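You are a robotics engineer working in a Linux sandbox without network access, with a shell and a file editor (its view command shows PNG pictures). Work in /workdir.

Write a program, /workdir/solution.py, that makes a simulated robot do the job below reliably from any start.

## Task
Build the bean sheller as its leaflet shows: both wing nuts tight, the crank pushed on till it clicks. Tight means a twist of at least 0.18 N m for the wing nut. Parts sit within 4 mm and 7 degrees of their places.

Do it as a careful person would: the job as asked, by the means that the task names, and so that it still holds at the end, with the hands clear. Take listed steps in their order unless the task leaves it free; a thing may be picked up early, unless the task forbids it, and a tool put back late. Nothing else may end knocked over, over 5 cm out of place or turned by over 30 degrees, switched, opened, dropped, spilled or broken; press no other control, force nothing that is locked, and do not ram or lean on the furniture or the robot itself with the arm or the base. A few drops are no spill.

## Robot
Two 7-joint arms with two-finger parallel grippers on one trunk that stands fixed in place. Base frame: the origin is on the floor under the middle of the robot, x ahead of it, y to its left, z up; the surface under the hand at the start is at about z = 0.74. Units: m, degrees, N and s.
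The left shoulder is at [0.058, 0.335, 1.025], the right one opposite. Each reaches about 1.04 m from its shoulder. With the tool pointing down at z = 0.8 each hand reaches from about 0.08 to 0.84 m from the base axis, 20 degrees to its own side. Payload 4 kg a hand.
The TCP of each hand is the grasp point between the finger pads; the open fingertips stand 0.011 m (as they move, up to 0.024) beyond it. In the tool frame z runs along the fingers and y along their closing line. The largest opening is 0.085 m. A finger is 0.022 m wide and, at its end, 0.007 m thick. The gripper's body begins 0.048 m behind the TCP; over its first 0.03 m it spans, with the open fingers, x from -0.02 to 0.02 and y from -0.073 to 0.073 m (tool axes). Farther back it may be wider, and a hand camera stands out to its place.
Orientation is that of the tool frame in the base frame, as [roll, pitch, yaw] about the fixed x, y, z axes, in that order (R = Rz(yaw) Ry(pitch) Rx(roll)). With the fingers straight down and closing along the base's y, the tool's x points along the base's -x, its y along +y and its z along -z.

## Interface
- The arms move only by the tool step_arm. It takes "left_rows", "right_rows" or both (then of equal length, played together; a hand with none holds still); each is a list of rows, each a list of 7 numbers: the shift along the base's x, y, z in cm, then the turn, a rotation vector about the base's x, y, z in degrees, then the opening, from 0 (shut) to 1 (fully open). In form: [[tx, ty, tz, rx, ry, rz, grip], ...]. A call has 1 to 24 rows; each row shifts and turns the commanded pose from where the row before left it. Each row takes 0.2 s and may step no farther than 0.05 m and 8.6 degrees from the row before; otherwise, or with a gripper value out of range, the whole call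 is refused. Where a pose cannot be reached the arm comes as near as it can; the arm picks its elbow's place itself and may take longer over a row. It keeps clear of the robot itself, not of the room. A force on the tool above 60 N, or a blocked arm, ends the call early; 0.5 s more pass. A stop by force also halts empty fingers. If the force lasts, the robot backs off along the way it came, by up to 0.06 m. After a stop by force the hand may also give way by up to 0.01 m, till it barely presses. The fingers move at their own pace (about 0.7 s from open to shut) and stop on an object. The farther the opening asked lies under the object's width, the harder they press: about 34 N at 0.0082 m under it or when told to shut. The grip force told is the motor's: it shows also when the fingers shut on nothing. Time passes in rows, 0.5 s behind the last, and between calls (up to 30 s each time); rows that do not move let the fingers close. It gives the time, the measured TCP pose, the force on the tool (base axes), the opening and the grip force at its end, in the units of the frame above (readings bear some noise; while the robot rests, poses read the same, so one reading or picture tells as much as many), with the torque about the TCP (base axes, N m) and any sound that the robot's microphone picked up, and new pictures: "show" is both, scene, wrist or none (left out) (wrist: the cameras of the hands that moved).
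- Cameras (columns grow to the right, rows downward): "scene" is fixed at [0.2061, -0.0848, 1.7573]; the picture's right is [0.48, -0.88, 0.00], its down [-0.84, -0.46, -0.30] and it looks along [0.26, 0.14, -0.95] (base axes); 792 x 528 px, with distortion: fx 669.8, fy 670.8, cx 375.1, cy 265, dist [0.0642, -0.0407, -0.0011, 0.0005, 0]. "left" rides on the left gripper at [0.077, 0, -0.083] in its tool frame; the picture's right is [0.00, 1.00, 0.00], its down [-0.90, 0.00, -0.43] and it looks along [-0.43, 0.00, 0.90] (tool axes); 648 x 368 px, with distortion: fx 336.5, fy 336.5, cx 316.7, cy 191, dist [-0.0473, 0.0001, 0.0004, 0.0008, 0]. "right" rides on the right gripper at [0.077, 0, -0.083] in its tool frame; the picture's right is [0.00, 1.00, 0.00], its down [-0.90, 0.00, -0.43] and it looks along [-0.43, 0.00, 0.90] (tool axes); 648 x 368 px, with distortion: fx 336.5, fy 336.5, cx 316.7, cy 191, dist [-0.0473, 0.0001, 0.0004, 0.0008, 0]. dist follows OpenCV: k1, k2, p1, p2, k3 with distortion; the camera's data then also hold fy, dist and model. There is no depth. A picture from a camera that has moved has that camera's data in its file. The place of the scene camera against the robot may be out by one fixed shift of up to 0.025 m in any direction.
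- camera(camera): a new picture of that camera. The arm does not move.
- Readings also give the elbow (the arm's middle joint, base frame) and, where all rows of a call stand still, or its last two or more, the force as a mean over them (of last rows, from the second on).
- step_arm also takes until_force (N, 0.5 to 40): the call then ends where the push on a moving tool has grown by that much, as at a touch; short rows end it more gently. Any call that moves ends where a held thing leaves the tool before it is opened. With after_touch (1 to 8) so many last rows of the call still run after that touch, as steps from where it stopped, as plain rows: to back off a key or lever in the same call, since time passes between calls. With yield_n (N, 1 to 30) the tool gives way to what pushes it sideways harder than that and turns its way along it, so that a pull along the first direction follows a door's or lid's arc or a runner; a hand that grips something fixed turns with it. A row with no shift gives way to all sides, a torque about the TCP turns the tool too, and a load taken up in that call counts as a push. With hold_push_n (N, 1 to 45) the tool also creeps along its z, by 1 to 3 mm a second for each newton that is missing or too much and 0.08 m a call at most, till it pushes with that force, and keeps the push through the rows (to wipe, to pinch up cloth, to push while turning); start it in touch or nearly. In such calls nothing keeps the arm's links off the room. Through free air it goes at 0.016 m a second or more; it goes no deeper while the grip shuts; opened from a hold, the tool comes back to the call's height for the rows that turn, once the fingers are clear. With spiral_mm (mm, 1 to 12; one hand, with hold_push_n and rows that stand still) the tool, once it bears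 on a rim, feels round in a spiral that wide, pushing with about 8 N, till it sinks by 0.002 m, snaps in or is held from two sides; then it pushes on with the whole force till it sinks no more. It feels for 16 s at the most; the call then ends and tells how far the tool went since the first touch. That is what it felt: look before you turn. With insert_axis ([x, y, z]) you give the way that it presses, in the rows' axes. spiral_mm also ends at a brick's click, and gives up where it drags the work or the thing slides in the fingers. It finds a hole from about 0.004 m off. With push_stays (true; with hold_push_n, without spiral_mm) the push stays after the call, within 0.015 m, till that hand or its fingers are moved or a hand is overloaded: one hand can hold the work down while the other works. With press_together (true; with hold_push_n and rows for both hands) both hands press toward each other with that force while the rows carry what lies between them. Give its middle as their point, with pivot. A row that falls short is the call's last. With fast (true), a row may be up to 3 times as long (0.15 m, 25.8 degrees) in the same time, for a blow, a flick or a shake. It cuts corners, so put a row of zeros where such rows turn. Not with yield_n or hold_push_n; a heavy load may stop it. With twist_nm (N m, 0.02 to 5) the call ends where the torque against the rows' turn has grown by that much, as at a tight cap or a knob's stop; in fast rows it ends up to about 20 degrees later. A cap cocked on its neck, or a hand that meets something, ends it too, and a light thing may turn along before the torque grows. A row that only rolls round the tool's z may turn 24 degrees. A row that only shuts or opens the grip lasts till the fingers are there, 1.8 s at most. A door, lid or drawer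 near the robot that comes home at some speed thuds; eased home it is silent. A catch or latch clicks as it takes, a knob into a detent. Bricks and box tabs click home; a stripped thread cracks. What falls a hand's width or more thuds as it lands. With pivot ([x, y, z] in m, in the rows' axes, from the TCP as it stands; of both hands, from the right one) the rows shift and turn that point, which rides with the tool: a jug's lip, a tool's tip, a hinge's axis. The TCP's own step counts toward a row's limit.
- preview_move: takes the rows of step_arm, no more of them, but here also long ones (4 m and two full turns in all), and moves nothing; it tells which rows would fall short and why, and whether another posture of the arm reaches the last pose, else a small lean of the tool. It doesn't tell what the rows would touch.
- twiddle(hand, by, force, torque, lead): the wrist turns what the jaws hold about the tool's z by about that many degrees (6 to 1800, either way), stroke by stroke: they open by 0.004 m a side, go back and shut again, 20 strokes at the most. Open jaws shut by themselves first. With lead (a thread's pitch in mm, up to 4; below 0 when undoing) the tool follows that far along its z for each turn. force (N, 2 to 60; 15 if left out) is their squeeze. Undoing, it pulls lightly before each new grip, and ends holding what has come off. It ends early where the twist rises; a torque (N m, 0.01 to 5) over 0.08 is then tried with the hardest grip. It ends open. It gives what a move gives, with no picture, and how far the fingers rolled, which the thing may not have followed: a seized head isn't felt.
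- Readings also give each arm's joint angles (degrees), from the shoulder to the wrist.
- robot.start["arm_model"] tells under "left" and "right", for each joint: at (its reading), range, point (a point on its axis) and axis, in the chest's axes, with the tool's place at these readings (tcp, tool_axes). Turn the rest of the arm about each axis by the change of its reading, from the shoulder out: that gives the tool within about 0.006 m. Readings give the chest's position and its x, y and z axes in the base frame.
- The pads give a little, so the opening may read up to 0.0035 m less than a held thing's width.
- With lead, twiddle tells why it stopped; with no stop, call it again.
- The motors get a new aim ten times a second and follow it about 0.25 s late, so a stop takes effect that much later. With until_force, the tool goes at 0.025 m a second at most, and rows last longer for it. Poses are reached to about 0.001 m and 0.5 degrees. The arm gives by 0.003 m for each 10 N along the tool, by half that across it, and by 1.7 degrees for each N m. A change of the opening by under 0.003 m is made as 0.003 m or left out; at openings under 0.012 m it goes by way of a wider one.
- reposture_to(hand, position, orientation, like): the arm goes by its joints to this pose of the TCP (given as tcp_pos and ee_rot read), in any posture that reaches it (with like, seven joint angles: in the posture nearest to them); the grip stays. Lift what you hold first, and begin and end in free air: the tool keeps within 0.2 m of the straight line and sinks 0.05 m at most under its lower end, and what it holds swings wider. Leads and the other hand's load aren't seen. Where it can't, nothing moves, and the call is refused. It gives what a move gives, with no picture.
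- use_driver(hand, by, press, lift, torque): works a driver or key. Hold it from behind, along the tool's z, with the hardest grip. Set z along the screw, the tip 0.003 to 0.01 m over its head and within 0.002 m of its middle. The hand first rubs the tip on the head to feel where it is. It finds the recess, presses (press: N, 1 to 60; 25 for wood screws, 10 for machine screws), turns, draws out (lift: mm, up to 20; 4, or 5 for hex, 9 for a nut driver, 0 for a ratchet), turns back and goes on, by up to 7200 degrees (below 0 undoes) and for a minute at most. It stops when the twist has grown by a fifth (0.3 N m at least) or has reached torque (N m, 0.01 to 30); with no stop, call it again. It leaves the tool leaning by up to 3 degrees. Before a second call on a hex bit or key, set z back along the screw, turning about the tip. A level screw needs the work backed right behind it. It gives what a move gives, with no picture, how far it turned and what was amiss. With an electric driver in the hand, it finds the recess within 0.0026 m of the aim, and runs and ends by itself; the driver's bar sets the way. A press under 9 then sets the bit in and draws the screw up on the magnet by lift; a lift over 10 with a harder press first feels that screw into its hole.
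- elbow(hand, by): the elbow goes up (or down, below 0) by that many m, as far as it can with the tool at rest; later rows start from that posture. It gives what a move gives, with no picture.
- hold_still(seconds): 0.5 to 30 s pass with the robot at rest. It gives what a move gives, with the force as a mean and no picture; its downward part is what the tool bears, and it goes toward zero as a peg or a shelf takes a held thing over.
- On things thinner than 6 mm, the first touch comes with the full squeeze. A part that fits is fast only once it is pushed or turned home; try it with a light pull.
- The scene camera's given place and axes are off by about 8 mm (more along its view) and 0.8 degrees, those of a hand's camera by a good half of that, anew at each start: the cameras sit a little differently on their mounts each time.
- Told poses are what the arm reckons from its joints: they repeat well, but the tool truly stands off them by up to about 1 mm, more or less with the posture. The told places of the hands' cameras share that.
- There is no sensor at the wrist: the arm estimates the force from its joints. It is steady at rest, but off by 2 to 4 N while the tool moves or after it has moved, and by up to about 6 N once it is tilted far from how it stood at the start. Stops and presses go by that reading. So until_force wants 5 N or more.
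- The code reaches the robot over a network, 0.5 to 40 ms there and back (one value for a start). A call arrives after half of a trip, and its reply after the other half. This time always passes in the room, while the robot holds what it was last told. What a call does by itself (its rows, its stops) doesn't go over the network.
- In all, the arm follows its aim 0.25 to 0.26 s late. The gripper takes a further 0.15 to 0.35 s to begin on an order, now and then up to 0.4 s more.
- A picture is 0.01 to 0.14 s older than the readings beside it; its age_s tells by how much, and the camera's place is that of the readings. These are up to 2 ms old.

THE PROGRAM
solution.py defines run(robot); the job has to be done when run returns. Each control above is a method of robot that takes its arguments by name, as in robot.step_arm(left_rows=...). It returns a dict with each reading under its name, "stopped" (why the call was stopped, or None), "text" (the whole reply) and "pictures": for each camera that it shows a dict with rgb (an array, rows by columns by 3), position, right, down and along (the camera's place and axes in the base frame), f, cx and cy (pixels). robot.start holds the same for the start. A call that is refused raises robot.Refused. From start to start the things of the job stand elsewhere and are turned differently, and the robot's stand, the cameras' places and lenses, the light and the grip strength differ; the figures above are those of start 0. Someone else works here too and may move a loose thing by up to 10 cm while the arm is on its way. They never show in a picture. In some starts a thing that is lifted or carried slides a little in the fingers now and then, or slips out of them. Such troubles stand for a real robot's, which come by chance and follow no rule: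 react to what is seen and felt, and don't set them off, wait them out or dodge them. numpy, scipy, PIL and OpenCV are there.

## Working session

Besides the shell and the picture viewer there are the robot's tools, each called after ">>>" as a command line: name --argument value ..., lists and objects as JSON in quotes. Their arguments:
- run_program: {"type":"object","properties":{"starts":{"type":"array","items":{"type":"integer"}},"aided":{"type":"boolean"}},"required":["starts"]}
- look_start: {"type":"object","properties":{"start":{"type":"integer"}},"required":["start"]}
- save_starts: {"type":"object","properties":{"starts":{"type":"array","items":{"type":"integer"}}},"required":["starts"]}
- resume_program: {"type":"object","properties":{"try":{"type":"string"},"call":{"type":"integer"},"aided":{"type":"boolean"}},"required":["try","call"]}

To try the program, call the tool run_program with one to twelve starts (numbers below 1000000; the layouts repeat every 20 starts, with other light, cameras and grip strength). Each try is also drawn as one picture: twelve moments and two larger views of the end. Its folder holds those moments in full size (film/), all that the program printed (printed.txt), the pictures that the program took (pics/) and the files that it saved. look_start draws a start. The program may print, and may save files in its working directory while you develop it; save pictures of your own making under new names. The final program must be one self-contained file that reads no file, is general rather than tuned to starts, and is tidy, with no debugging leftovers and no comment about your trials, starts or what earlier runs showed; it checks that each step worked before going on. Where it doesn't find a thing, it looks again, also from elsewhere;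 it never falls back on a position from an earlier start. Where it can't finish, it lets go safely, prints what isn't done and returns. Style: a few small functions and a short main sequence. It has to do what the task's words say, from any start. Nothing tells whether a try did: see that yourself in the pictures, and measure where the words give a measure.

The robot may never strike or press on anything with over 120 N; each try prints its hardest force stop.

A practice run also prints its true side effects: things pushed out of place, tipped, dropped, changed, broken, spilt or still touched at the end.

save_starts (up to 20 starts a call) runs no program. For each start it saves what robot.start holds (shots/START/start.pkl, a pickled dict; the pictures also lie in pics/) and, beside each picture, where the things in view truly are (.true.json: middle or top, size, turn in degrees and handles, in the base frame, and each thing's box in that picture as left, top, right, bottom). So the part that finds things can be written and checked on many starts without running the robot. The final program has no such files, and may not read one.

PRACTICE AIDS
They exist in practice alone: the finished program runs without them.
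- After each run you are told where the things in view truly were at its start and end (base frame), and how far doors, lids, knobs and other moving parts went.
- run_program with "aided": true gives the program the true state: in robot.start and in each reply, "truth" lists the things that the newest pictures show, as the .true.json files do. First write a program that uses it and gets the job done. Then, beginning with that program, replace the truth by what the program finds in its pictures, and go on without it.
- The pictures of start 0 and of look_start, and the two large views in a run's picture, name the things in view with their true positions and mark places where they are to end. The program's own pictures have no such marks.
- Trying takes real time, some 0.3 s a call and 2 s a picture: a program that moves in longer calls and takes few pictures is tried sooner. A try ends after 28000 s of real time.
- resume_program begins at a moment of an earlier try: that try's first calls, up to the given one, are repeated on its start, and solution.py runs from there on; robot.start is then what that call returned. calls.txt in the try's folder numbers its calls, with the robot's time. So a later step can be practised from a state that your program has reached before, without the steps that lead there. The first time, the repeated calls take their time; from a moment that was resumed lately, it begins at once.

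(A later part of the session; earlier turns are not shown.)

View /workdir/runs/024_start0/film.png

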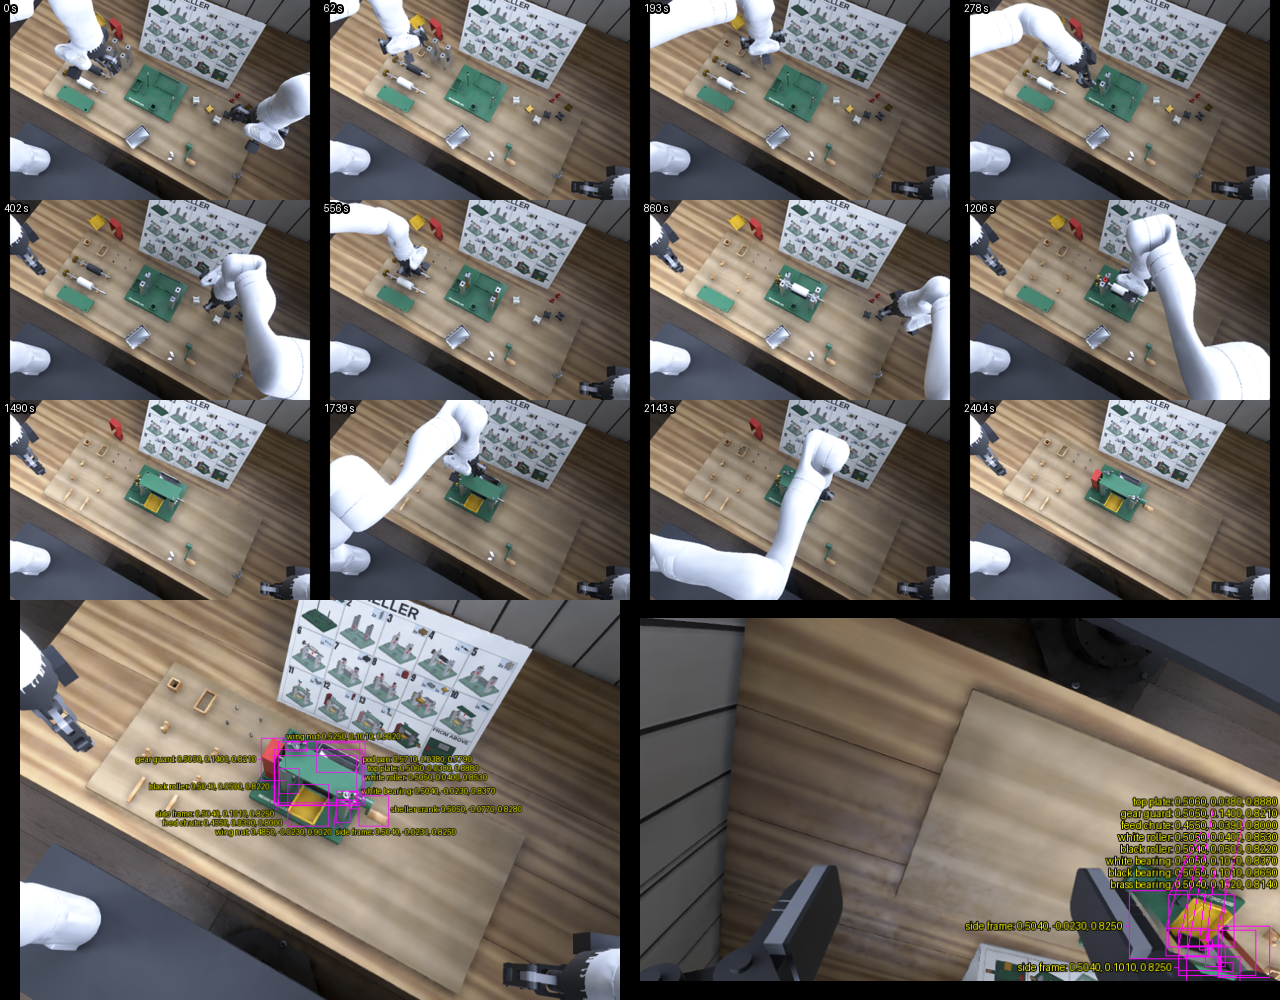

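```bash
cd /workdir/runs; for s in 0 22 23 27 28 36; do echo == $s; grep -E "SNAG|FATAL|spiral|tap |gone" 024_start$s/log.txt | cut -c1-200; done; ls 024_start0 | head -50; cat 024_start0/printed.txt
```

```text
== 0
[72 258s] spiral [ 0.39 -0.84 44.02  0.03 -0.16  0.32] [-0.1  0.3  2.1]
[469 1075s] spiral [ 0.01 -0.59 -1.18  0.79  0.28 -2.87] [ 1.9  -0.91  2.9 ]
[495 1113s] SNAG the red buffer is not between the fingers
[620 1390s] spiral [ 0.21 -0.56 -1.84  1.05 -0.64  0.62] [ 4.32 10.09  8.7 ]
[724 1634s] spiral [-0.18  0.22 -2.47 -0.46 -0.91 -0.75] [1.2 1.4 2.8]
== 22
[72 285s] spiral [ 0.46  0.64 43.83  0.3  -1.01  0.06] [ 0.1 -0.1  0.1]
[468 1108s] spiral [-0.98  0.95 -2.62  0.5   0.34  0.15] [-0.1 -1.4  0.2]
[483 1132s] SNAG no clear way for the right hand
[489 1147s] SNAG no clear way for the right hand
[495 1161s] SNAG no clear way for the right hand
[501 1174s] SNAG no clear way for the right hand
[507 1190s] SNAG no clear way for the right hand
[513 1208s] SNAG no clear way for the right hand
[519 1221s] SNAG no clear way for the right hand
[525 1238s] SNAG no clear way for the right hand
[531 1254s] SNAG no clear way for the right hand
[537 1271s] SNAG no clear way for the right hand
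[542 1279s] FATAL the red buffer could not be fitted
== 23
[72 281s] spiral [-0.28  0.02 43.76  0.19  0.    0.2 ] [ 1.6  1.  -1.1]
[105 353s] spiral [ 0.16 -0.07 43.91  0.19 -0.02 -0.01] [ 2.4  0.2 -2.2]
[292 789s] SNAG the white bearing is not between the fingers
[304 813s] gone white bearing
[500 1194s] spiral [ 0.16 -0.56 -3.29  0.24  0.21 -0.05] [ 1.6 -1.4  3.4]
[541 1268s] spiral [-1.47  0.32 -1.12  0.21  0.42 -0.74] [-1.2 -0.6  9.4]
== 27
[72 248s] spiral [ 1.1  -0.09 43.7   0.15 -0.28  0.12] [ 1.6  0.6 -1. ]
[434 1019s] SNAG stopped (right hand): the held thing left the tool; the commanded pose is now the measured one
[555 1245s] spiral [-1.26  2.5  -2.13 -0.59  0.27 -0.3 ] [-10.9   2.2   8.5]
[640 1405s] spiral [-1.28  1.42 -1.92 -1.02  0.41  0.01] [ 2.1  0.2 -0.6]
[1119 2386s] SNAG stopped (left hand): the held thing left the tool; the commanded pose is now the measured one
[1134 2478s] FATAL there is no way to take the gear guard
== 28
[72 286s] spiral [-0.12  0.49 43.93  0.21  0.04  0.06] [-1.51 -2.29 -3.5 ]
[75 308s] spiral [-0.48 -0.23 -2.67 -0.58  0.35 -0.84] [-3.51 -2.69  5.6 ]
[109 384s] spiral [ 0.41 -0.37 44.12 -1.14 -1.    0.41] [-0.1  0.3 -1. ]
[484 1208s] SNAG stopped (right hand): the held thing left the tool; the commanded pose is now the measured one
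[497 1244s] gone wing nut
[696 1711s] spiral [-1.69  0.33 -1.55 -0.78  0.16  0.38] [ 0.19 -3.9   0.4 ]
[800 1987s] spiral [-0.41  0.36 -2.61 -0.19  0.15  0.13] [-2.1  0.3  1.5]
== 36
[105 346s] spiral [  0.04   0.91 124.65  -0.11  -0.76   0.04] [ 1.2  0.2 -2.5]
[108 357s] spiral [ 0.93 -0.83 44.89 -1.41 -1.28  0.26] [ 0.1 -0.1 -1.6]
[719 1659s] spiral [-0.45  0.65 -1.27  0.03  0.03 -0.34] [0.8 0.3 1.1]
[933 2069s] spiral [ 0.68  0.59 -1.   -0.58 -0.7  -0.05] [ 0.6  0.3 -0.9]
calls.txt
film
film.png
log.txt
pics
printed.txt
shots.pkl
solution.py
state_0039.pkl
state_0080.pkl
state_0113.pkl
state_0157.pkl
state_0194.pkl
state_0236.pkl
state_0280.pkl
state_0320.pkl
state_0360.pkl
state_0402.pkl
state_0435.pkl
state_0484.pkl
state_0547.pkl
state_0590.pkl
state_0631.pkl
state_0665.pkl
state_0871.pkl
state_1060.pkl
state_1094.pkl
state_1150.pkl
texts.txt
DONE
cpu 126.177693084 sim 2404.3 calls 1153
```

```bash
cd /workdir/runs; sed -n '/saved 14/,$p' 024_start0/log.txt | grep -v "wings" | cut -c1-220
```

```text
[665 1487s] == saved 14 top plate
[670 1506s] studied wing nut 243.61 [0.26 0.45] 243.22 [0.26 0.44] [-0.14  0.23 -0.63] 
[674 1527s] studied wing nut 322.7 [0.31 0.81] 322.72 [0.31 0.83] [ 0.02 -0.14  5.13] 
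[674 1527s] move wing nut right 11.2 [-121.57 -386.28    9.93  128.37   74.77  -53.17] [-174.07    7.55   10.96  152.51  -38.31   62.86] False
[677 1538s] before grasp [ 0.44  0.83 -0.19 -0.15  0.06 -1.09] 0.23 
[680 1544s] skim 1.29 [-0.3  0.1  1.7]
[685 1550s] gripped 35.2 33.5 [-1.4 -0.7 -1.4] [ 0.18  0.73 -0.41  0.28 -0.15 -0.46]
[687 1552s] in hand [ 0.23  0.06 -0.07 -0.66  0.15  0.56] 0.3 35.2 
[691 1568s] set down stopped in row 18 (right hand): the force on the tool change [ 0.12  0.1   2.42 -0.13  0.1  -0.42] [-0.1 -0.7  0.7]
[699 1594s] studied wing nut 251.02 [0.3  0.19] 240.02 [0.31 0.19] [-0.05  0.09 -0.64] 
[699 1594s] move wing nut left 1.4 [-159.61   -1.28   16.19  165.83  -69.79   -0.09] [  20.     62.    161.91  127.28 -127.28    0.  ] True
[702 1601s] before grasp [-0.55  0.28 -0.12  0.06  0.1   0.42] 0.36 
[709 1611s] gripped 35.5 33.1 [-0.8  2.1  3.1] [ 0.32  0.7  -0.2   0.01  0.2  -0.04]
[711 1613s] in hand [-0.07 -0.11  0.39  0.29 -1.24 -0.15] 0.39 35.5 
[715 1619s] in hand [-0.2  -0.03  0.28 -0.15 -0.36  0.44] 0.4 35.5 
[715 1619s] base seen [ 0.07  0.2   0.79 -0.03 -0.01  0.1 ] 0.57
[722 1627s] sink stopped in row 5 (left hand): the force on the tool changed  [-0.56  0.07  5.92 -0.36  0.18 -0.18] [-0.5  1.8  3.1]
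[724 1634s] spiral [-0.18  0.22 -2.47 -0.46 -0.91 -0.75] [1.2 1.4 2.8]
[725 1635s] sink None [-0.22  0.28 -2.58  0.24 -0.11  0.03] [ 0.6  0.1 -0.4]
[725 1635s] let go [-0.41  0.5  -2.57  0.24 -0.11  0.03] [ 0.6  0.1 -0.4]
[731 1650s] seated [-0.33 -0.22 -0.11 -0.42 -0.47  0.99] 0.36 0.05 
[840 1851s] twist -0.04 4.0
[841 1852s] twist -0.01 4.0
[842 1853s] twist 0.05 4.0
[843 1854s] twist 0.14 4.0
[844 1855s] twist 0.02 4.0
[845 1856s] twist -0.01 4.0
[846 1857s] twist -0.0 4.0
[847 1858s] twist 0.12 4.0
[847 1858s] stopped False 164.48 [ 20.    62.64 163.09 -25.81 177.91  -0.55] 
[858 1872s] twist 0.07 4.0
[859 1873s] twist 0.31 4.4
[860 1874s] twist 0.34 4.4
[861 1875s] twist 0.36 4.4
[862 1876s] twist 0.31 4.4
[863 1877s] twist 0.37 4.4
[864 1878s] twist 0.44 4.4
[865 1879s] twist 0.49 4.4
[865 1879s] stopped True 61.98 [  19.9    61.74  163.19 -154.96   91.25   -0.11] 
[870 1891s] seated [-0.31 -0.13  0.21  0.4  -0.56  1.08] 0.32 0.3 
[871 1893s] == saved 15 wing nut
[871 1893s] move wing nut right 11.2 [-189.31 -136.51    9.93   91.91  107.17  -38.07] [-175.98    4.85   10.83  158.69  -23.56   66.13] False
[875 1907s] before grasp [ 0.09 -0.46  0.09 -0.03  0.24  0.84] 0.25 
[878 1914s] skim 1.34 [-0.4 -0.4  1.2]
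[883 1919s] gripped 35.2 33.4 [-1.  -0.8 -0.3] [-0.43 -0.18  0.63  0.16  0.06  0.08]
[885 1921s] in hand [ 0.14  0.01 -0.48 -0.02 -1.28 -0.49] 0.37 35.2 
[891 1937s] set down stopped in row 20 (right hand): the force on the tool change [-0.22  0.19  1.21  0.03  0.04 -0.02] [-0.2 -0.2  1.7]
[899 1964s] studied wing nut 273.96 [0.32 0.08] 273.7 [0.32 0.09] [-0.08 -0.26 -0.03] 
[899 1964s] move wing nut left 1.5 [-159.78   -1.57   15.81  179.92   -0.05    0.41] [ -20.    -62.    161.91  127.28 -127.28    0.  ] True
[902 1973s] before grasp [-0.71 -0.11 -0.06  0.09  0.13 -0.74] 0.33 
[909 1982s] gripped 35.5 28.3 [-0.5  2.4  2.4] [-0.07 -0.87  0.27 -0.09 -0.16 -0.19]
[911 1984s] in hand [-0.47 -0.07  0.34  0.25  0.74 -0.11] 0.38 35.5 
[915 1992s] in hand [ 0.08 -0.07  0.04 -0.06 -0.87 -0.18] 0.39 35.5 
[915 1992s] base seen [-0.14  0.53 -0.22 -0.11  0.1  -0.03] 0.49
[922 2000s] sink stopped in row 7 (left hand): the force on the tool changed  [-0.28 -0.21 -0.52 -0.25 -0.06 -0.27] [0.6 0.4 2. ]
[922 2000s] let go [-0.28 -0.21 -0.52 -0.25 -0.06 -0.27] [0.6 0.4 2. ]
[928 2006s] seated [-0.13 -0.57  0.18  0.92  0.54 -0.11] 0.38 0.37 
[1044 2208s] twist 0.16 4.4
[1045 2208s] twist 0.19 4.4
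[1046 2209s] twist 0.27 4.4
[1047 2210s] twist 0.24 4.4
[1048 2211s] twist 0.26 4.4
[1049 2212s] twist 0.37 4.4
[1050 2213s] twist 0.23 4.4
[1051 2214s] twist 0.39 4.4
[1051 2214s] stopped False 47.48 [ -20.49  -61.69  163.29 -164.57   72.56   -0.22] 
[1053 2217s] twist 0.6 11.2
[1054 2218s] twist 0.69 12.0
[1054 2218s] stopped True 90.68 [ -20.59  -61.29  163.39 -126.21  127.96   -0.18] 
[1059 2224s] seated [-0.2  -0.44  0.2   0.68  0.17 20.71] 0.33 0.41 
[1060 2226s] == saved 16 wing nut
[1064 2250s] studied gear guard 1525.65 [0.42 0.83] 1535.49 [0.43 0.83] [ 0.09 -0.18  0.18] TRUE [-0.6 -1.1 -1.1] tilt 0 vs 1
[1064 2250s] move gear guard left 0.8 [ 170.14  300.53   80.95 -177.63   27.11   -0.61] [  0.   102.   106.23 127.28 127.28  -0.  ] True
[1067 2261s] before grasp [-1.26 -0.32 -0.32 -0.03  0.76  0.29] 0.57 TRUE [-0.  -0.7 -0.8] tilt 0 vs 0
[1074 2270s] gripped 44.1 28.7 [-0.2  1.5  3.1] [-0.53 -0.44 -0.81 -0.02  0.04 -0.38]
[1076 2272s] in hand [-0.01 -0.03  0.55 -0.19 -0.16  0.11] 0.57 44.1 TRUE [0.3 0.7 0.2] tilt 0 vs 0
[1078 2280s] in hand [-0.43  0.14 -0.06  0.04  0.44  0.07] 0.56 44.1 TRUE [-0.3 -0.2 -0.2] tilt 1 vs 1
[1078 2280s] base seen [ 0.88  0.19  0.07 -0.02 -0.06 -0.08] 0.55
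[1087 2293s] sink None [-0.41  0.06 -0.08  0.31  0.24  0.12] [0.  1.1 5. ]
[1087 2293s] let go [-0.41  0.06 -0.08  0.31  0.24  0.12] [0.  1.1 5. ]
[1093 2299s] seated [-0.31  0.32  0.67 -0.37 -0.04  0.48] 0.54 0.77 TRUE [ 1.3 -0.3 -1.1] tilt 0 vs 0
[1094 2300s] == saved 17 gear guard
[1099 2319s] studied crank 522.32 [0.35 0.33] 524.24 [0.35 0.35] [ 0.14 -0.14  0.15] 
[1099 2319s] move crank right 10.3 [-145.17 -203.09   17.88 -179.81    0.04    0.05] [ -33.11 -100.7    84.75 -166.3     0.    -68.88] True
[1102 2330s] before grasp [-0.47  0.39 -0.14  0.14 -0.16  0.11] 0.42 
[1109 2339s] gripped 6.5 33.2 [ 0.3 -1.9 -1. ] [-0.07  0.59 -0.95  0.33  0.18 -0.09]
[1111 2341s] in hand [-0.36 -0.13  0.24 -0.43  0.05  0.32] 0.47 6.5 
[1117 2356s] in hand [ 0.05  0.    0.06 -0.21  0.2  -0.21] 0.47 6.5 
[1117 2356s] base seen [-0.07  1.41  0.12  0.11  0.06 -0.09] 0.49
[1117 2356s] mate seen [-0.05 -0.4  -0.    0.02 -0.   -0.15] 0.32
[1124 2366s] sink stopped in row 13 (right hand): the force on the tool change [-0.57 -3.42 -0.25 -0.52  0.09 -0.19] [ 0.9 -1.8 -0.4]
[1125 2366s] push 10 False [-0.5  -3.26 -0.49 -0.62  0.09 -0.19] [-0.21 -5.   -0.41] [-8.37 11.11 31.61]
[1126 2367s] push 13 False [-0.69 -3.14 -0.83 -0.99  0.09 -0.26] [-1.02 -9.3   0.29] [-8.37 11.01 31.21]
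[1127 2368s] push 16 False [-0.55 -3.22 -1.54 -1.36 -0.01 -0.33] [ -2.53 -12.3    1.29] [-8.17 11.01 31.41]
[1128 2369s] push 19 False [-0.77 -3.04 -1.64 -1.67 -0.01 -0.54] [ -1.64 -15.1    1.88] [-8.27 11.01 31.31]
[1129 2370s] push 22 False [-0.17 -2.3  -2.36 -2.09 -0.1  -0.75] [ -3.04 -17.6    2.68] [-8.37 11.11 31.11]
[1130 2371s] push 25 True [ 0.11 -1.78 -2.   -2.29 -0.1  -0.75] [ -2.75 -20.9    2.78] [-8.07 11.31 31.21]
[1138 2379s] let go [-0.19 -4.79 -1.22 -0.9   0.09 -0.47] [1.2 1.7 0.2]
[1149 2396s] seated [ 0.72  0.34 -0.6   0.11 -2.04 -0.95] 0.44 -0.13 
[1150 2398s] == saved 18 crank
```

```bash
cd /workdir/runs; for s in 23 27 28 36; do echo == $s;  sed -n '/saved 14/,$p' 024_start$s/log.txt | grep -E "twist|stopped|seated|push|SNAG|move|skim" | cut -c1-220; done
```

```text
== 23
[678 1582s] move wing nut right 12.5 [-106.88 -360.32    9.93 -126.88   76.51   52.55] [-174.74    7.89   10.85  152.27  -38.17   63.34] False
[684 1602s] skim 0.5 [1.1 0.1 2.6]
[695 1624s] set down stopped in row 21 (right hand): the force on the tool change [ 0.44 -0.36  0.78 -0.33 -0.27  0.19] [0.3 0.6 2.6]
[703 1651s] move wing nut left 1.4 [-159.2    -0.05   16.49 -166.08   69.19    0.03] [  20.     62.    161.91  127.28 -127.28    0.  ] True
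[726 1683s] sink stopped in row 7 (left hand): the force on the tool changed  [ 0.42  0.91 -0.22  0.12 -0.26 -0.1 ] [ 1.4 -0.7 -1. ]
[732 1698s] seated [ 0.12  0.08  0.    0.21  0.26 -0.34] 0.33 0.09 
[851 1917s] twist 0.87 5.7
[852 1918s] twist 0.93 6.5
[852 1918s] stopped True 6.95 [ 19.5   62.15 163.17 179.53 -11.43   0.17] 
[857 1928s] seated [-0.04 -0.53 -0.19  0.59  0.22  7.52] 0.34 -0.09 
[858 1929s] move wing nut right 27.0 [-126.36 -103.22   15.03  136.01 -100.5    19.74] [-156.68    3.04   14.11 -166.3   -68.88   -0.  ] False
[874 1966s] set down stopped in row 21 (right hand): the force on the tool change [ 0.11  0.99  0.3   0.27 -0.29 -0.14] [ 0.2 -1.9  1. ]
[882 1995s] move wing nut right 10.8 [-167.76   15.48    9.93   77.56  115.68  -32.12] [-167.67   14.43   10.9   127.02  -76.33   52.64] False
[889 2028s] skim 0.7 [ 0.7 -1.   3. ]
[898 2050s] set down stopped in row 20 (right hand): the force on the tool change [-0.05  0.1   0.81  0.32 -0.12  0.42] [ 2.2 -0.1  3.5]
[906 2076s] move wing nut right 1.7 [-159.38   -0.48   16.14  -68.44 -166.36   -0.24] [ -20.    -62.    161.91  127.28 -127.28    0.  ] True
[930 2138s] sink stopped in row 8 (right hand): the force on the tool changed [-0.43 -0.2   0.21  0.14 -0.01 -0.11] [ 0.5 -0.1  1.3]
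[936 2144s] seated [-0.   -0.75  0.6   0.4   0.47 -0.21] 0.35 0.75 
[1055 2360s] twist 0.38 4.2
[1056 2361s] twist 0.36 4.6
[1057 2362s] twist 0.35 4.6
[1058 2362s] twist 0.49 4.6
[1059 2363s] twist 0.47 4.6
[1059 2363s] stopped True 42.81 [-19.97 -61.87 162.7   65.93 167.32  -0.23] 
[1064 2378s] seated [ 1.43  0.57 -2.03 -0.13 -0.85  0.54] 0.3 -1.8 
[1070 2400s] move gear guard left 14.1 [245.94 308.09   2.76 177.31  -8.34  23.25] [-187.06   27.06   13.96  -63.5  -153.31   -8.36] False
[1086 2468s] set down stopped in row 20 (left hand): the force on the tool changed [-0.93 -0.59 -0.73 -0.15  0.07  0.1 ] [ 1.7 -0.3 -0.9]
[1093 2479s] move gear guard right 10.0 [-198.77   37.54   10.71  141.43  -58.56   57.75] [-152.34   -7.66   95.83 -140.78   58.31   58.31] False
[1110 2527s] set down stopped in row 20 (right hand): the force on the tool change [ 0.86 -0.6   0.6  -0.12 -0.14 -0.2 ] [-0.2 -1.8  0.9]
[1118 2555s] move gear guard left 0.5 [-159.47    0.47   92.8   165.9   -69.73    0.08] [   0.    102.    106.23  127.28 -127.28    0.  ] True
[1150 2611s] seated [ 0.12 -0.07  0.01  0.22  0.08  0.34] 0.5 0.09 TRUE [-0.1  0.1 -0.4] tilt 0 vs 0
[1156 2630s] move crank right 12.2 [-144.72 -203.98   18.1  -179.74    0.12    0.16] [ -33.11 -100.7    84.75 -166.3     0.    -68.88] True
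[1182 2677s] sink stopped in row 13 (right hand): the force on the tool change [ 0.57 -2.62  0.08 -0.61 -0.03 -0.03] [-0.2 -5.1  0.8]
[1183 2678s] push 10 False [ 0.3  -2.58 -0.31 -0.86 -0.13 -0.17] [-0.1 -6.5  0.9] [-8.09 11.52 33.  ]
[1184 2679s] push 13 False [ 0.17 -2.48 -0.89 -1.2  -0.03 -0.31] [  0.1 -10.    1.4] [-8.29 11.52 33.1 ]
[1185 2680s] push 16 False [-0.02 -2.38 -1.02 -1.37 -0.03 -0.38] [ -0.4 -13.3   1.2] [-8.19 11.62 33.1 ]
[1186 2681s] push 19 False [-0.05 -1.98 -1.34 -1.71 -0.03 -0.52] [ -0.4  -17.2    1.49] [-7.69 11.81 34.2 ]
[1187 2682s] push 22 False [-0.11 -1.95 -1.39 -1.95  0.07 -0.66] [ -0.   -19.4    0.89] [-7.79 11.71 34.4 ]
[1188 2683s] push 25 False [-0.22 -1.69 -1.88 -2.4   0.08 -1.02] [ -0.5  -20.7    0.89] [-7.69 11.81 34.6 ]
[1189 2684s] push 28 True [-0.08 -0.85 -1.51 -2.47 -0.02 -1.09] [ -1.   -23.8    1.19] [-7.69 12.01 34.5 ]
[1208 2711s] seated [ 0.82  0.75 -0.49 -0.11 -0.99 -1.02] 0.43 -0.52 
== 27
[694 1526s] move wing nut right 12.2 [ -63.46 -154.85    9.93 -117.69  -86.27  -48.75] [-174.76    7.81   10.87   32.67  131.61  -13.57] False
[702 1541s] skim 0.68 [-0.8 -0.1  0.9]
[717 1568s] set down stopped in row 20 (right hand): the force on the tool change [ 0.4   0.15 -0.01 -0.02 -0.09 -0.06] [-1.8  1.5 -1.2]
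[725 1600s] move wing nut left 1.3 [-158.77    1.42   15.77 -165.35   71.09   -0.05] [  20.     62.    161.91  127.28 -127.28    0.  ] True
[748 1633s] sink stopped in row 7 (left hand): the force on the tool changed  [ 0.38  0.6  -0.99 -0.12 -0.19 -0.07] [ 2.8  1.2 -1.3]
[754 1648s] seated [-0.14 -0.06 -0.3  -0.54  0.47 -0.88] 0.34 -0.14 
[860 1851s] twist -0.01 4.0
[861 1852s] twist 0.07 4.0
[862 1853s] twist 0.07 4.0
[863 1854s] twist 0.05 4.0
[864 1855s] twist -0.02 4.0
[865 1856s] twist 0.09 4.0
[866 1857s] twist 0.15 4.0
[867 1858s] twist 0.07 4.0
[867 1858s] stopped False 179.2 [  19.3    62.07  161.95 -179.89    2.64   -0.32] 
[877 1871s] twist 0.1 4.0
[878 1872s] twist 0.16 4.3
[879 1873s] twist 0.21 4.3
[880 1874s] twist 0.39 4.3
[881 1875s] twist 0.23 4.3
[882 1876s] twist 0.29 4.3
[883 1877s] twist 0.44 4.3
[884 1878s] twist 0.37 4.3
[884 1878s] stopped False 42.8 [  20.4    61.47  162.15  -66.81 -166.68    0.41] 
[886 1880s] twist 0.76 5.3
[887 1881s] twist 0.71 5.6
[887 1881s] stopped True 68.2 [  20.1    61.47  162.25 -101.9  -148.04    0.65] 
[892 1888s] seated [-0.57 -0.03  0.08  0.25 -0.44  6.76] 0.29 0.15 
[893 1889s] move wing nut right 27.7 [ 100.12 -385.94   14.15  -78.14 -145.25  -10.98] [-163.04   -3.32   14.11  -68.88  166.3     0.  ] False
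[917 1960s] move wing nut right 10.8 [-174.07    7.51    9.93  144.77  -52.06   59.96] [-164.81   15.88   10.93   83.45  112.5   -34.5 ] False
[924 1988s] skim -0.23 [-1.7 -0.7 -2.6]
[933 2010s] set down stopped in row 21 (right hand): the force on the tool change [-0.06  0.19  0.02  0.01  0.05  0.07] [-0.3 -1.6 -2.4]
[941 2042s] move wing nut right 1.7 [-158.76   -0.45   15.72 -121.69 -132.47   -0.25] [ -20.    -62.    161.91  127.28 -127.28    0.  ] True
[965 2099s] sink stopped in row 7 (right hand): the force on the tool changed [-0.45 -0.51 -0.9   0.13 -0.01 -0.31] [-2.  -0.9 -0.4]
[971 2105s] seated [-0.12 -0.62 -0.45  0.72 -0.23 -0.07] 0.37 -0.35 
[1089 2320s] twist 0.37 4.3
[1090 2320s] twist 0.28 4.3
[1091 2321s] twist 0.39 4.3
[1092 2322s] twist 0.4 4.3
[1093 2323s] twist 0.5 4.3
[1094 2324s] twist 0.5 4.3
[1094 2324s] stopped True 52.81 [ -20.66  -61.24  162.36  -80.11 -161.09   -0.06] 
[1099 2338s] seated [ 0.31  0.26 -1.02  0.09  0.21  1.84] 0.35 -0.95 
[1105 2359s] move gear guard left 0.6 [ 144.24  321.31   80.55 -178.72  -20.72   -0.26] [   0.    102.    106.23  127.28 -127.28    0.  ] True
[1119 2386s] SNAG stopped (left hand): the held thing left the tool; the commanded pose is now the measured one
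== 28
[748 1853s] move wing nut right 11.4 [-180.99 -313.08    9.93  -49.51 -127.39  -20.51] [-164.97   16.48   10.79   83.28  112.09  -34.82] False
[755 1869s] skim 0.8 [-1.1 -2.9  1.2]
[766 1892s] set down stopped in row 20 (right hand): the force on the tool change [-0.15  1.    0.74 -0.36 -0.2  -0.2 ] [ 0.6 -0.1 -0. ]
[774 1927s] move wing nut right 1.8 [-159.91    2.79   16.85 -127.66 -126.87   -0.1 ] [  20.     62.    161.91  127.28 -127.28    0.  ] True
[798 1983s] sink stopped in row 5 (right hand): the force on the tool changed [ 0.14 -0.17  6.09 -0.19  0.25  0.12] [ 0.  -1.2  2.1]
[807 2002s] seated [-0.15 -0.04 -0.25 -0.09  0.56 -0.46] 0.36 -0.07 
[926 2221s] twist 0.54 4.0
[927 2222s] twist 0.58 4.4
[927 2222s] stopped True 30.89 [  20.14   62.16  162.99  -48.57 -173.08    0.04] 
[933 2230s] seated [-0.16 -0.53 -0.11 -0.35 -1.22  1.01] 0.33 0.28 
[934 2232s] move wing nut left 16.5 [ -89.36 -220.96    9.93   21.23  133.63   -8.79] [-174.95   81.95   10.87 -152.23  -38.35  -63.24] False
[943 2270s] skim 0.83 [-0.21 -4.9   1.2 ]
[956 2296s] set down stopped in row 19 (left hand): the force on the tool changed [-0.04 -0.5   1.17  0.13  0.    0.07] [-1.61 -3.    0.3 ]
[964 2319s] move wing nut right 1.6 [-159.68   89.73   16.52 -165.4   -70.94   -0.04] [ -20.    -62.    161.91  127.28 -127.28    0.  ] True
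[994 2377s] seated [ 0.18 -0.73  0.7   1.32  0.53  0.81] 0.38 0.89 
[1111 2600s] twist 0.47 4.4
[1112 2600s] twist 0.58 4.4
[1112 2600s] stopped True 38.96 [-20.04 -61.98 163.36  58.81 170.07  -0.18] 
[1117 2614s] seated [ 0.72  0.3  -0.45  1.48 -0.28  0.3 ] 0.35 -0.21 
[1123 2635s] move gear guard left 0.7 [  58.17  288.74   93.08 -136.57 -117.12   -0.25] [   0.    102.    106.23  127.28 -127.28    0.  ] True
[1153 2699s] seated [-0.43 -0.83 -0.1   0.07  0.38  0.4 ] 0.49 0.06 TRUE [ 0.4  0.8 -0.3] tilt 0 vs 0
[1159 2718s] move crank right 2.2 [-144.9  -203.96   17.75    0.05 -179.87   -0.52] [ -62.2  -212.63   17.78  127.28 -127.28   -0.  ] False
[1173 2758s] set down stopped in row 21 (right hand): the force on the tool change [-0.08  0.23  0.08 -0.06  0.02 -0.07] [-1.6 -0.3  0.9]
[1180 2777s] move crank right 11.9 [ -62.22 -222.35   16.21 -107.44 -107.12  -34.32] [   0.49 -100.7   126.81  175.73   -0.    -38.96] True
[1205 2824s] sink stopped in row 13 (right hand): the force on the tool change [ 0.02 -3.39 -0.08 -0.29 -0.09 -0.03] [ 0.8 -1.2 -2.3]
[1206 2824s] push 10 False [ 0.17 -3.29  0.4  -0.44 -0.09 -0.26] [-0.59 -5.8  -1.8 ] [-8.48  9.81 32.6 ]
[1207 2825s] push 13 False [ 0.18 -3.19  0.23 -0.51  0.02 -0.53] [ -1.59 -10.    -1.2 ] [-8.38  9.81 32.6 ]
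[1208 2826s] push 16 False [ 0.42 -3.12  0.36 -0.56 -0.08 -1.04] [ -1.59 -13.7   -0.7 ] [-8.48  9.91 32.6 ]
[1209 2827s] push 19 True [ 0.39 -1.88  0.05 -0.64  0.02 -1.09] [ -2.08 -17.3   -0.31] [-8.28  9.81 32.5 ]
[1225 2849s] seated [ 0.98 -0.3  -0.19  0.34  1.75 -0.03] 0.45 0.51 
== 36
[670 1556s] move wing nut right 11.6 [-110.3  -376.99    9.93   75.06  116.97  -31.09] [-175.89    4.73   10.88  158.96  -23.15   66.  ] False
[676 1572s] skim 1.27 [-0.1  0.2  2.7]
[689 1596s] set down stopped in row 20 (right hand): the force on the tool change [ 0.09 -1.35  1.05  0.21  0.06  0.03] [-0.6  0.8  2.4]
[697 1622s] move wing nut left 1.5 [-158.16   -1.13   16.11 -179.82   -2.43   -0.08] [  20.     62.    161.91  127.28 -127.28    0.  ] True
[717 1656s] sink stopped in row 5 (left hand): the force on the tool changed  [0.15 0.32 6.53 0.13 0.03 0.06] [ 0.9  0.8 -0.7]
[726 1674s] seated [-0.17  0.03 -0.04 -0.34  0.04  0.2 ] 0.39 0.01 TRUE [-183.8 -208.  -149.1] tilt 90 vs 0
[844 1891s] twist 0.05 4.0
[845 1892s] twist 0.11 4.0
[846 1893s] twist 0.15 4.3
[847 1894s] twist 0.3 4.3
[848 1895s] twist 0.31 4.3
[849 1896s] twist 0.37 4.3
[850 1897s] twist 0.28 4.3
[851 1898s] twist 0.33 4.3
[851 1898s] stopped False 43.92 [ 20.32  61.92 162.86 166.69 -66.86  -0.08] TRUE [-184.  -208.  -149.1] tilt 90 vs 0
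[853 1900s] twist 0.71 5.8
[854 1901s] twist 0.72 6.5
[854 1901s] stopped True 75.42 [  20.02   62.22  162.96 -142.58  109.83   -0.22] TRUE [-184.  -208.  -149.1] tilt 90 vs 0
[859 1914s] seated [ 0.05 -0.29  0.32  0.13 -0.98  4.35] 0.31 0.45 TRUE [-184.  -207.7 -142.9] tilt 90 vs 1
[860 1916s] move wing nut left 28.2 [-162.8  -146.43   14.2   -22.47 -161.8    -3.72] [-163.04    3.32   14.11  -68.88 -166.3    -0.  ] False
[877 1957s] set down stopped in row 21 (left hand): the force on the tool changed [ 0.21  0.79  0.1  -0.04  0.2  -0.01] [-0.4  0.4 -1.1]
[884 1968s] move wing nut left 11.6 [-175.4   -10.39    9.93  -18.92  133.91    7.84] [-167.51  -14.11   11.   -127.3   -76.46  -52.29] False
[890 1980s] skim 1.25 [ 1.1  1.9 -1.2]
[901 2002s] set down stopped in row 20 (left hand): the force on the tool changed [-0.09  0.21  2.09  0.07  0.01  0.3 ] [ 1.   0.4 -2.2]
[908 2022s] move wing nut left 1.6 [-159.94   -0.28   16.57 -165.63  -69.53    0.09] [ -20.    -62.    161.91  127.28 -127.28    0.  ] True
[931 2062s] sink stopped in row 5 (left hand): the force on the tool changed  [ 0.44  0.08  6.79 -0.17 -0.01 -0.06] [-1.5  0.5 -0.3]
[940 2076s] seated [ 0.32 -0.2   0.64  0.92  0.1  -0.42] 0.42 0.76 
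[1059 2284s] twist 0.32 4.3
[1060 2284s] twist 0.37 4.3
[1061 2285s] twist 0.37 4.3
[1062 2286s] twist 0.31 4.3
[1063 2287s] twist 0.27 4.3
[1064 2288s] twist 0.32 4.3
[1065 2289s] twist 0.55 4.3
[1066 2290s] twist 0.47 4.3
[1066 2290s] stopped True 51.7 [ -20.4   -61.84  163.55 -161.42   78.93   -0.42] 
[1071 2296s] seated [ 0.35 -0.17  1.24  0.47  0.49  1.23] 0.39 1.44 
[1077 2324s] move gear guard left 0.6 [151.78 295.87  80.26 178.63  20.26  -0.08] [   0.    102.    106.23  127.28 -127.28    0.  ] True
[1108 2382s] seated [-0.16  0.12  0.01  0.01  0.25  0.23] 0.5 0.11 TRUE [ 0.2 -0.1 -0.4] tilt 0 vs 0
[1114 2403s] move crank right 8.9 [-145.17 -203.57   17.75 -179.73    0.09    0.46] [ -33.11 -100.7    84.75 -166.3     0.    -68.88] True
[1140 2450s] sink stopped in row 13 (right hand): the force on the tool change [ 0.09 -3.05 -0.01 -0.09  0.16 -0.66] [ 2.5  -0.31  0.4 ]
[1141 2451s] push 10 False [ 0.24 -2.96  0.2  -0.23  0.06 -0.81] [ 3.29 -3.61  1.1 ] [-13.02  10.58  33.1 ]
[1142 2452s] push 13 False [ 0.76 -2.84 -1.27 -0.6   0.06 -0.87] [ 1.37 -7.11  0.7 ] [-12.52  10.48  33.  ]
[1143 2453s] push 16 False [ 1.06 -2.47 -1.92 -0.87  0.06 -0.94] [-0.54 -9.8   2.  ] [-12.42  10.88  33.1 ]
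[1144 2454s] push 19 False [ 1.31 -2.08 -2.4  -1.18 -0.04 -1.15] [ -0.46 -13.5    1.7 ] [-12.52  10.58  33.1 ]
[1145 2455s] push 22 True [ 1.21 -1.35 -2.57 -1.38 -0.14 -1.14] [ -0.06 -14.3    2.6 ] [-12.22  10.78  32.8 ]
[1163 2479s] seated [ 1.22  1.37 -0.57  0.13 -1.87 -0.4 ] 0.46 -1.25 
```

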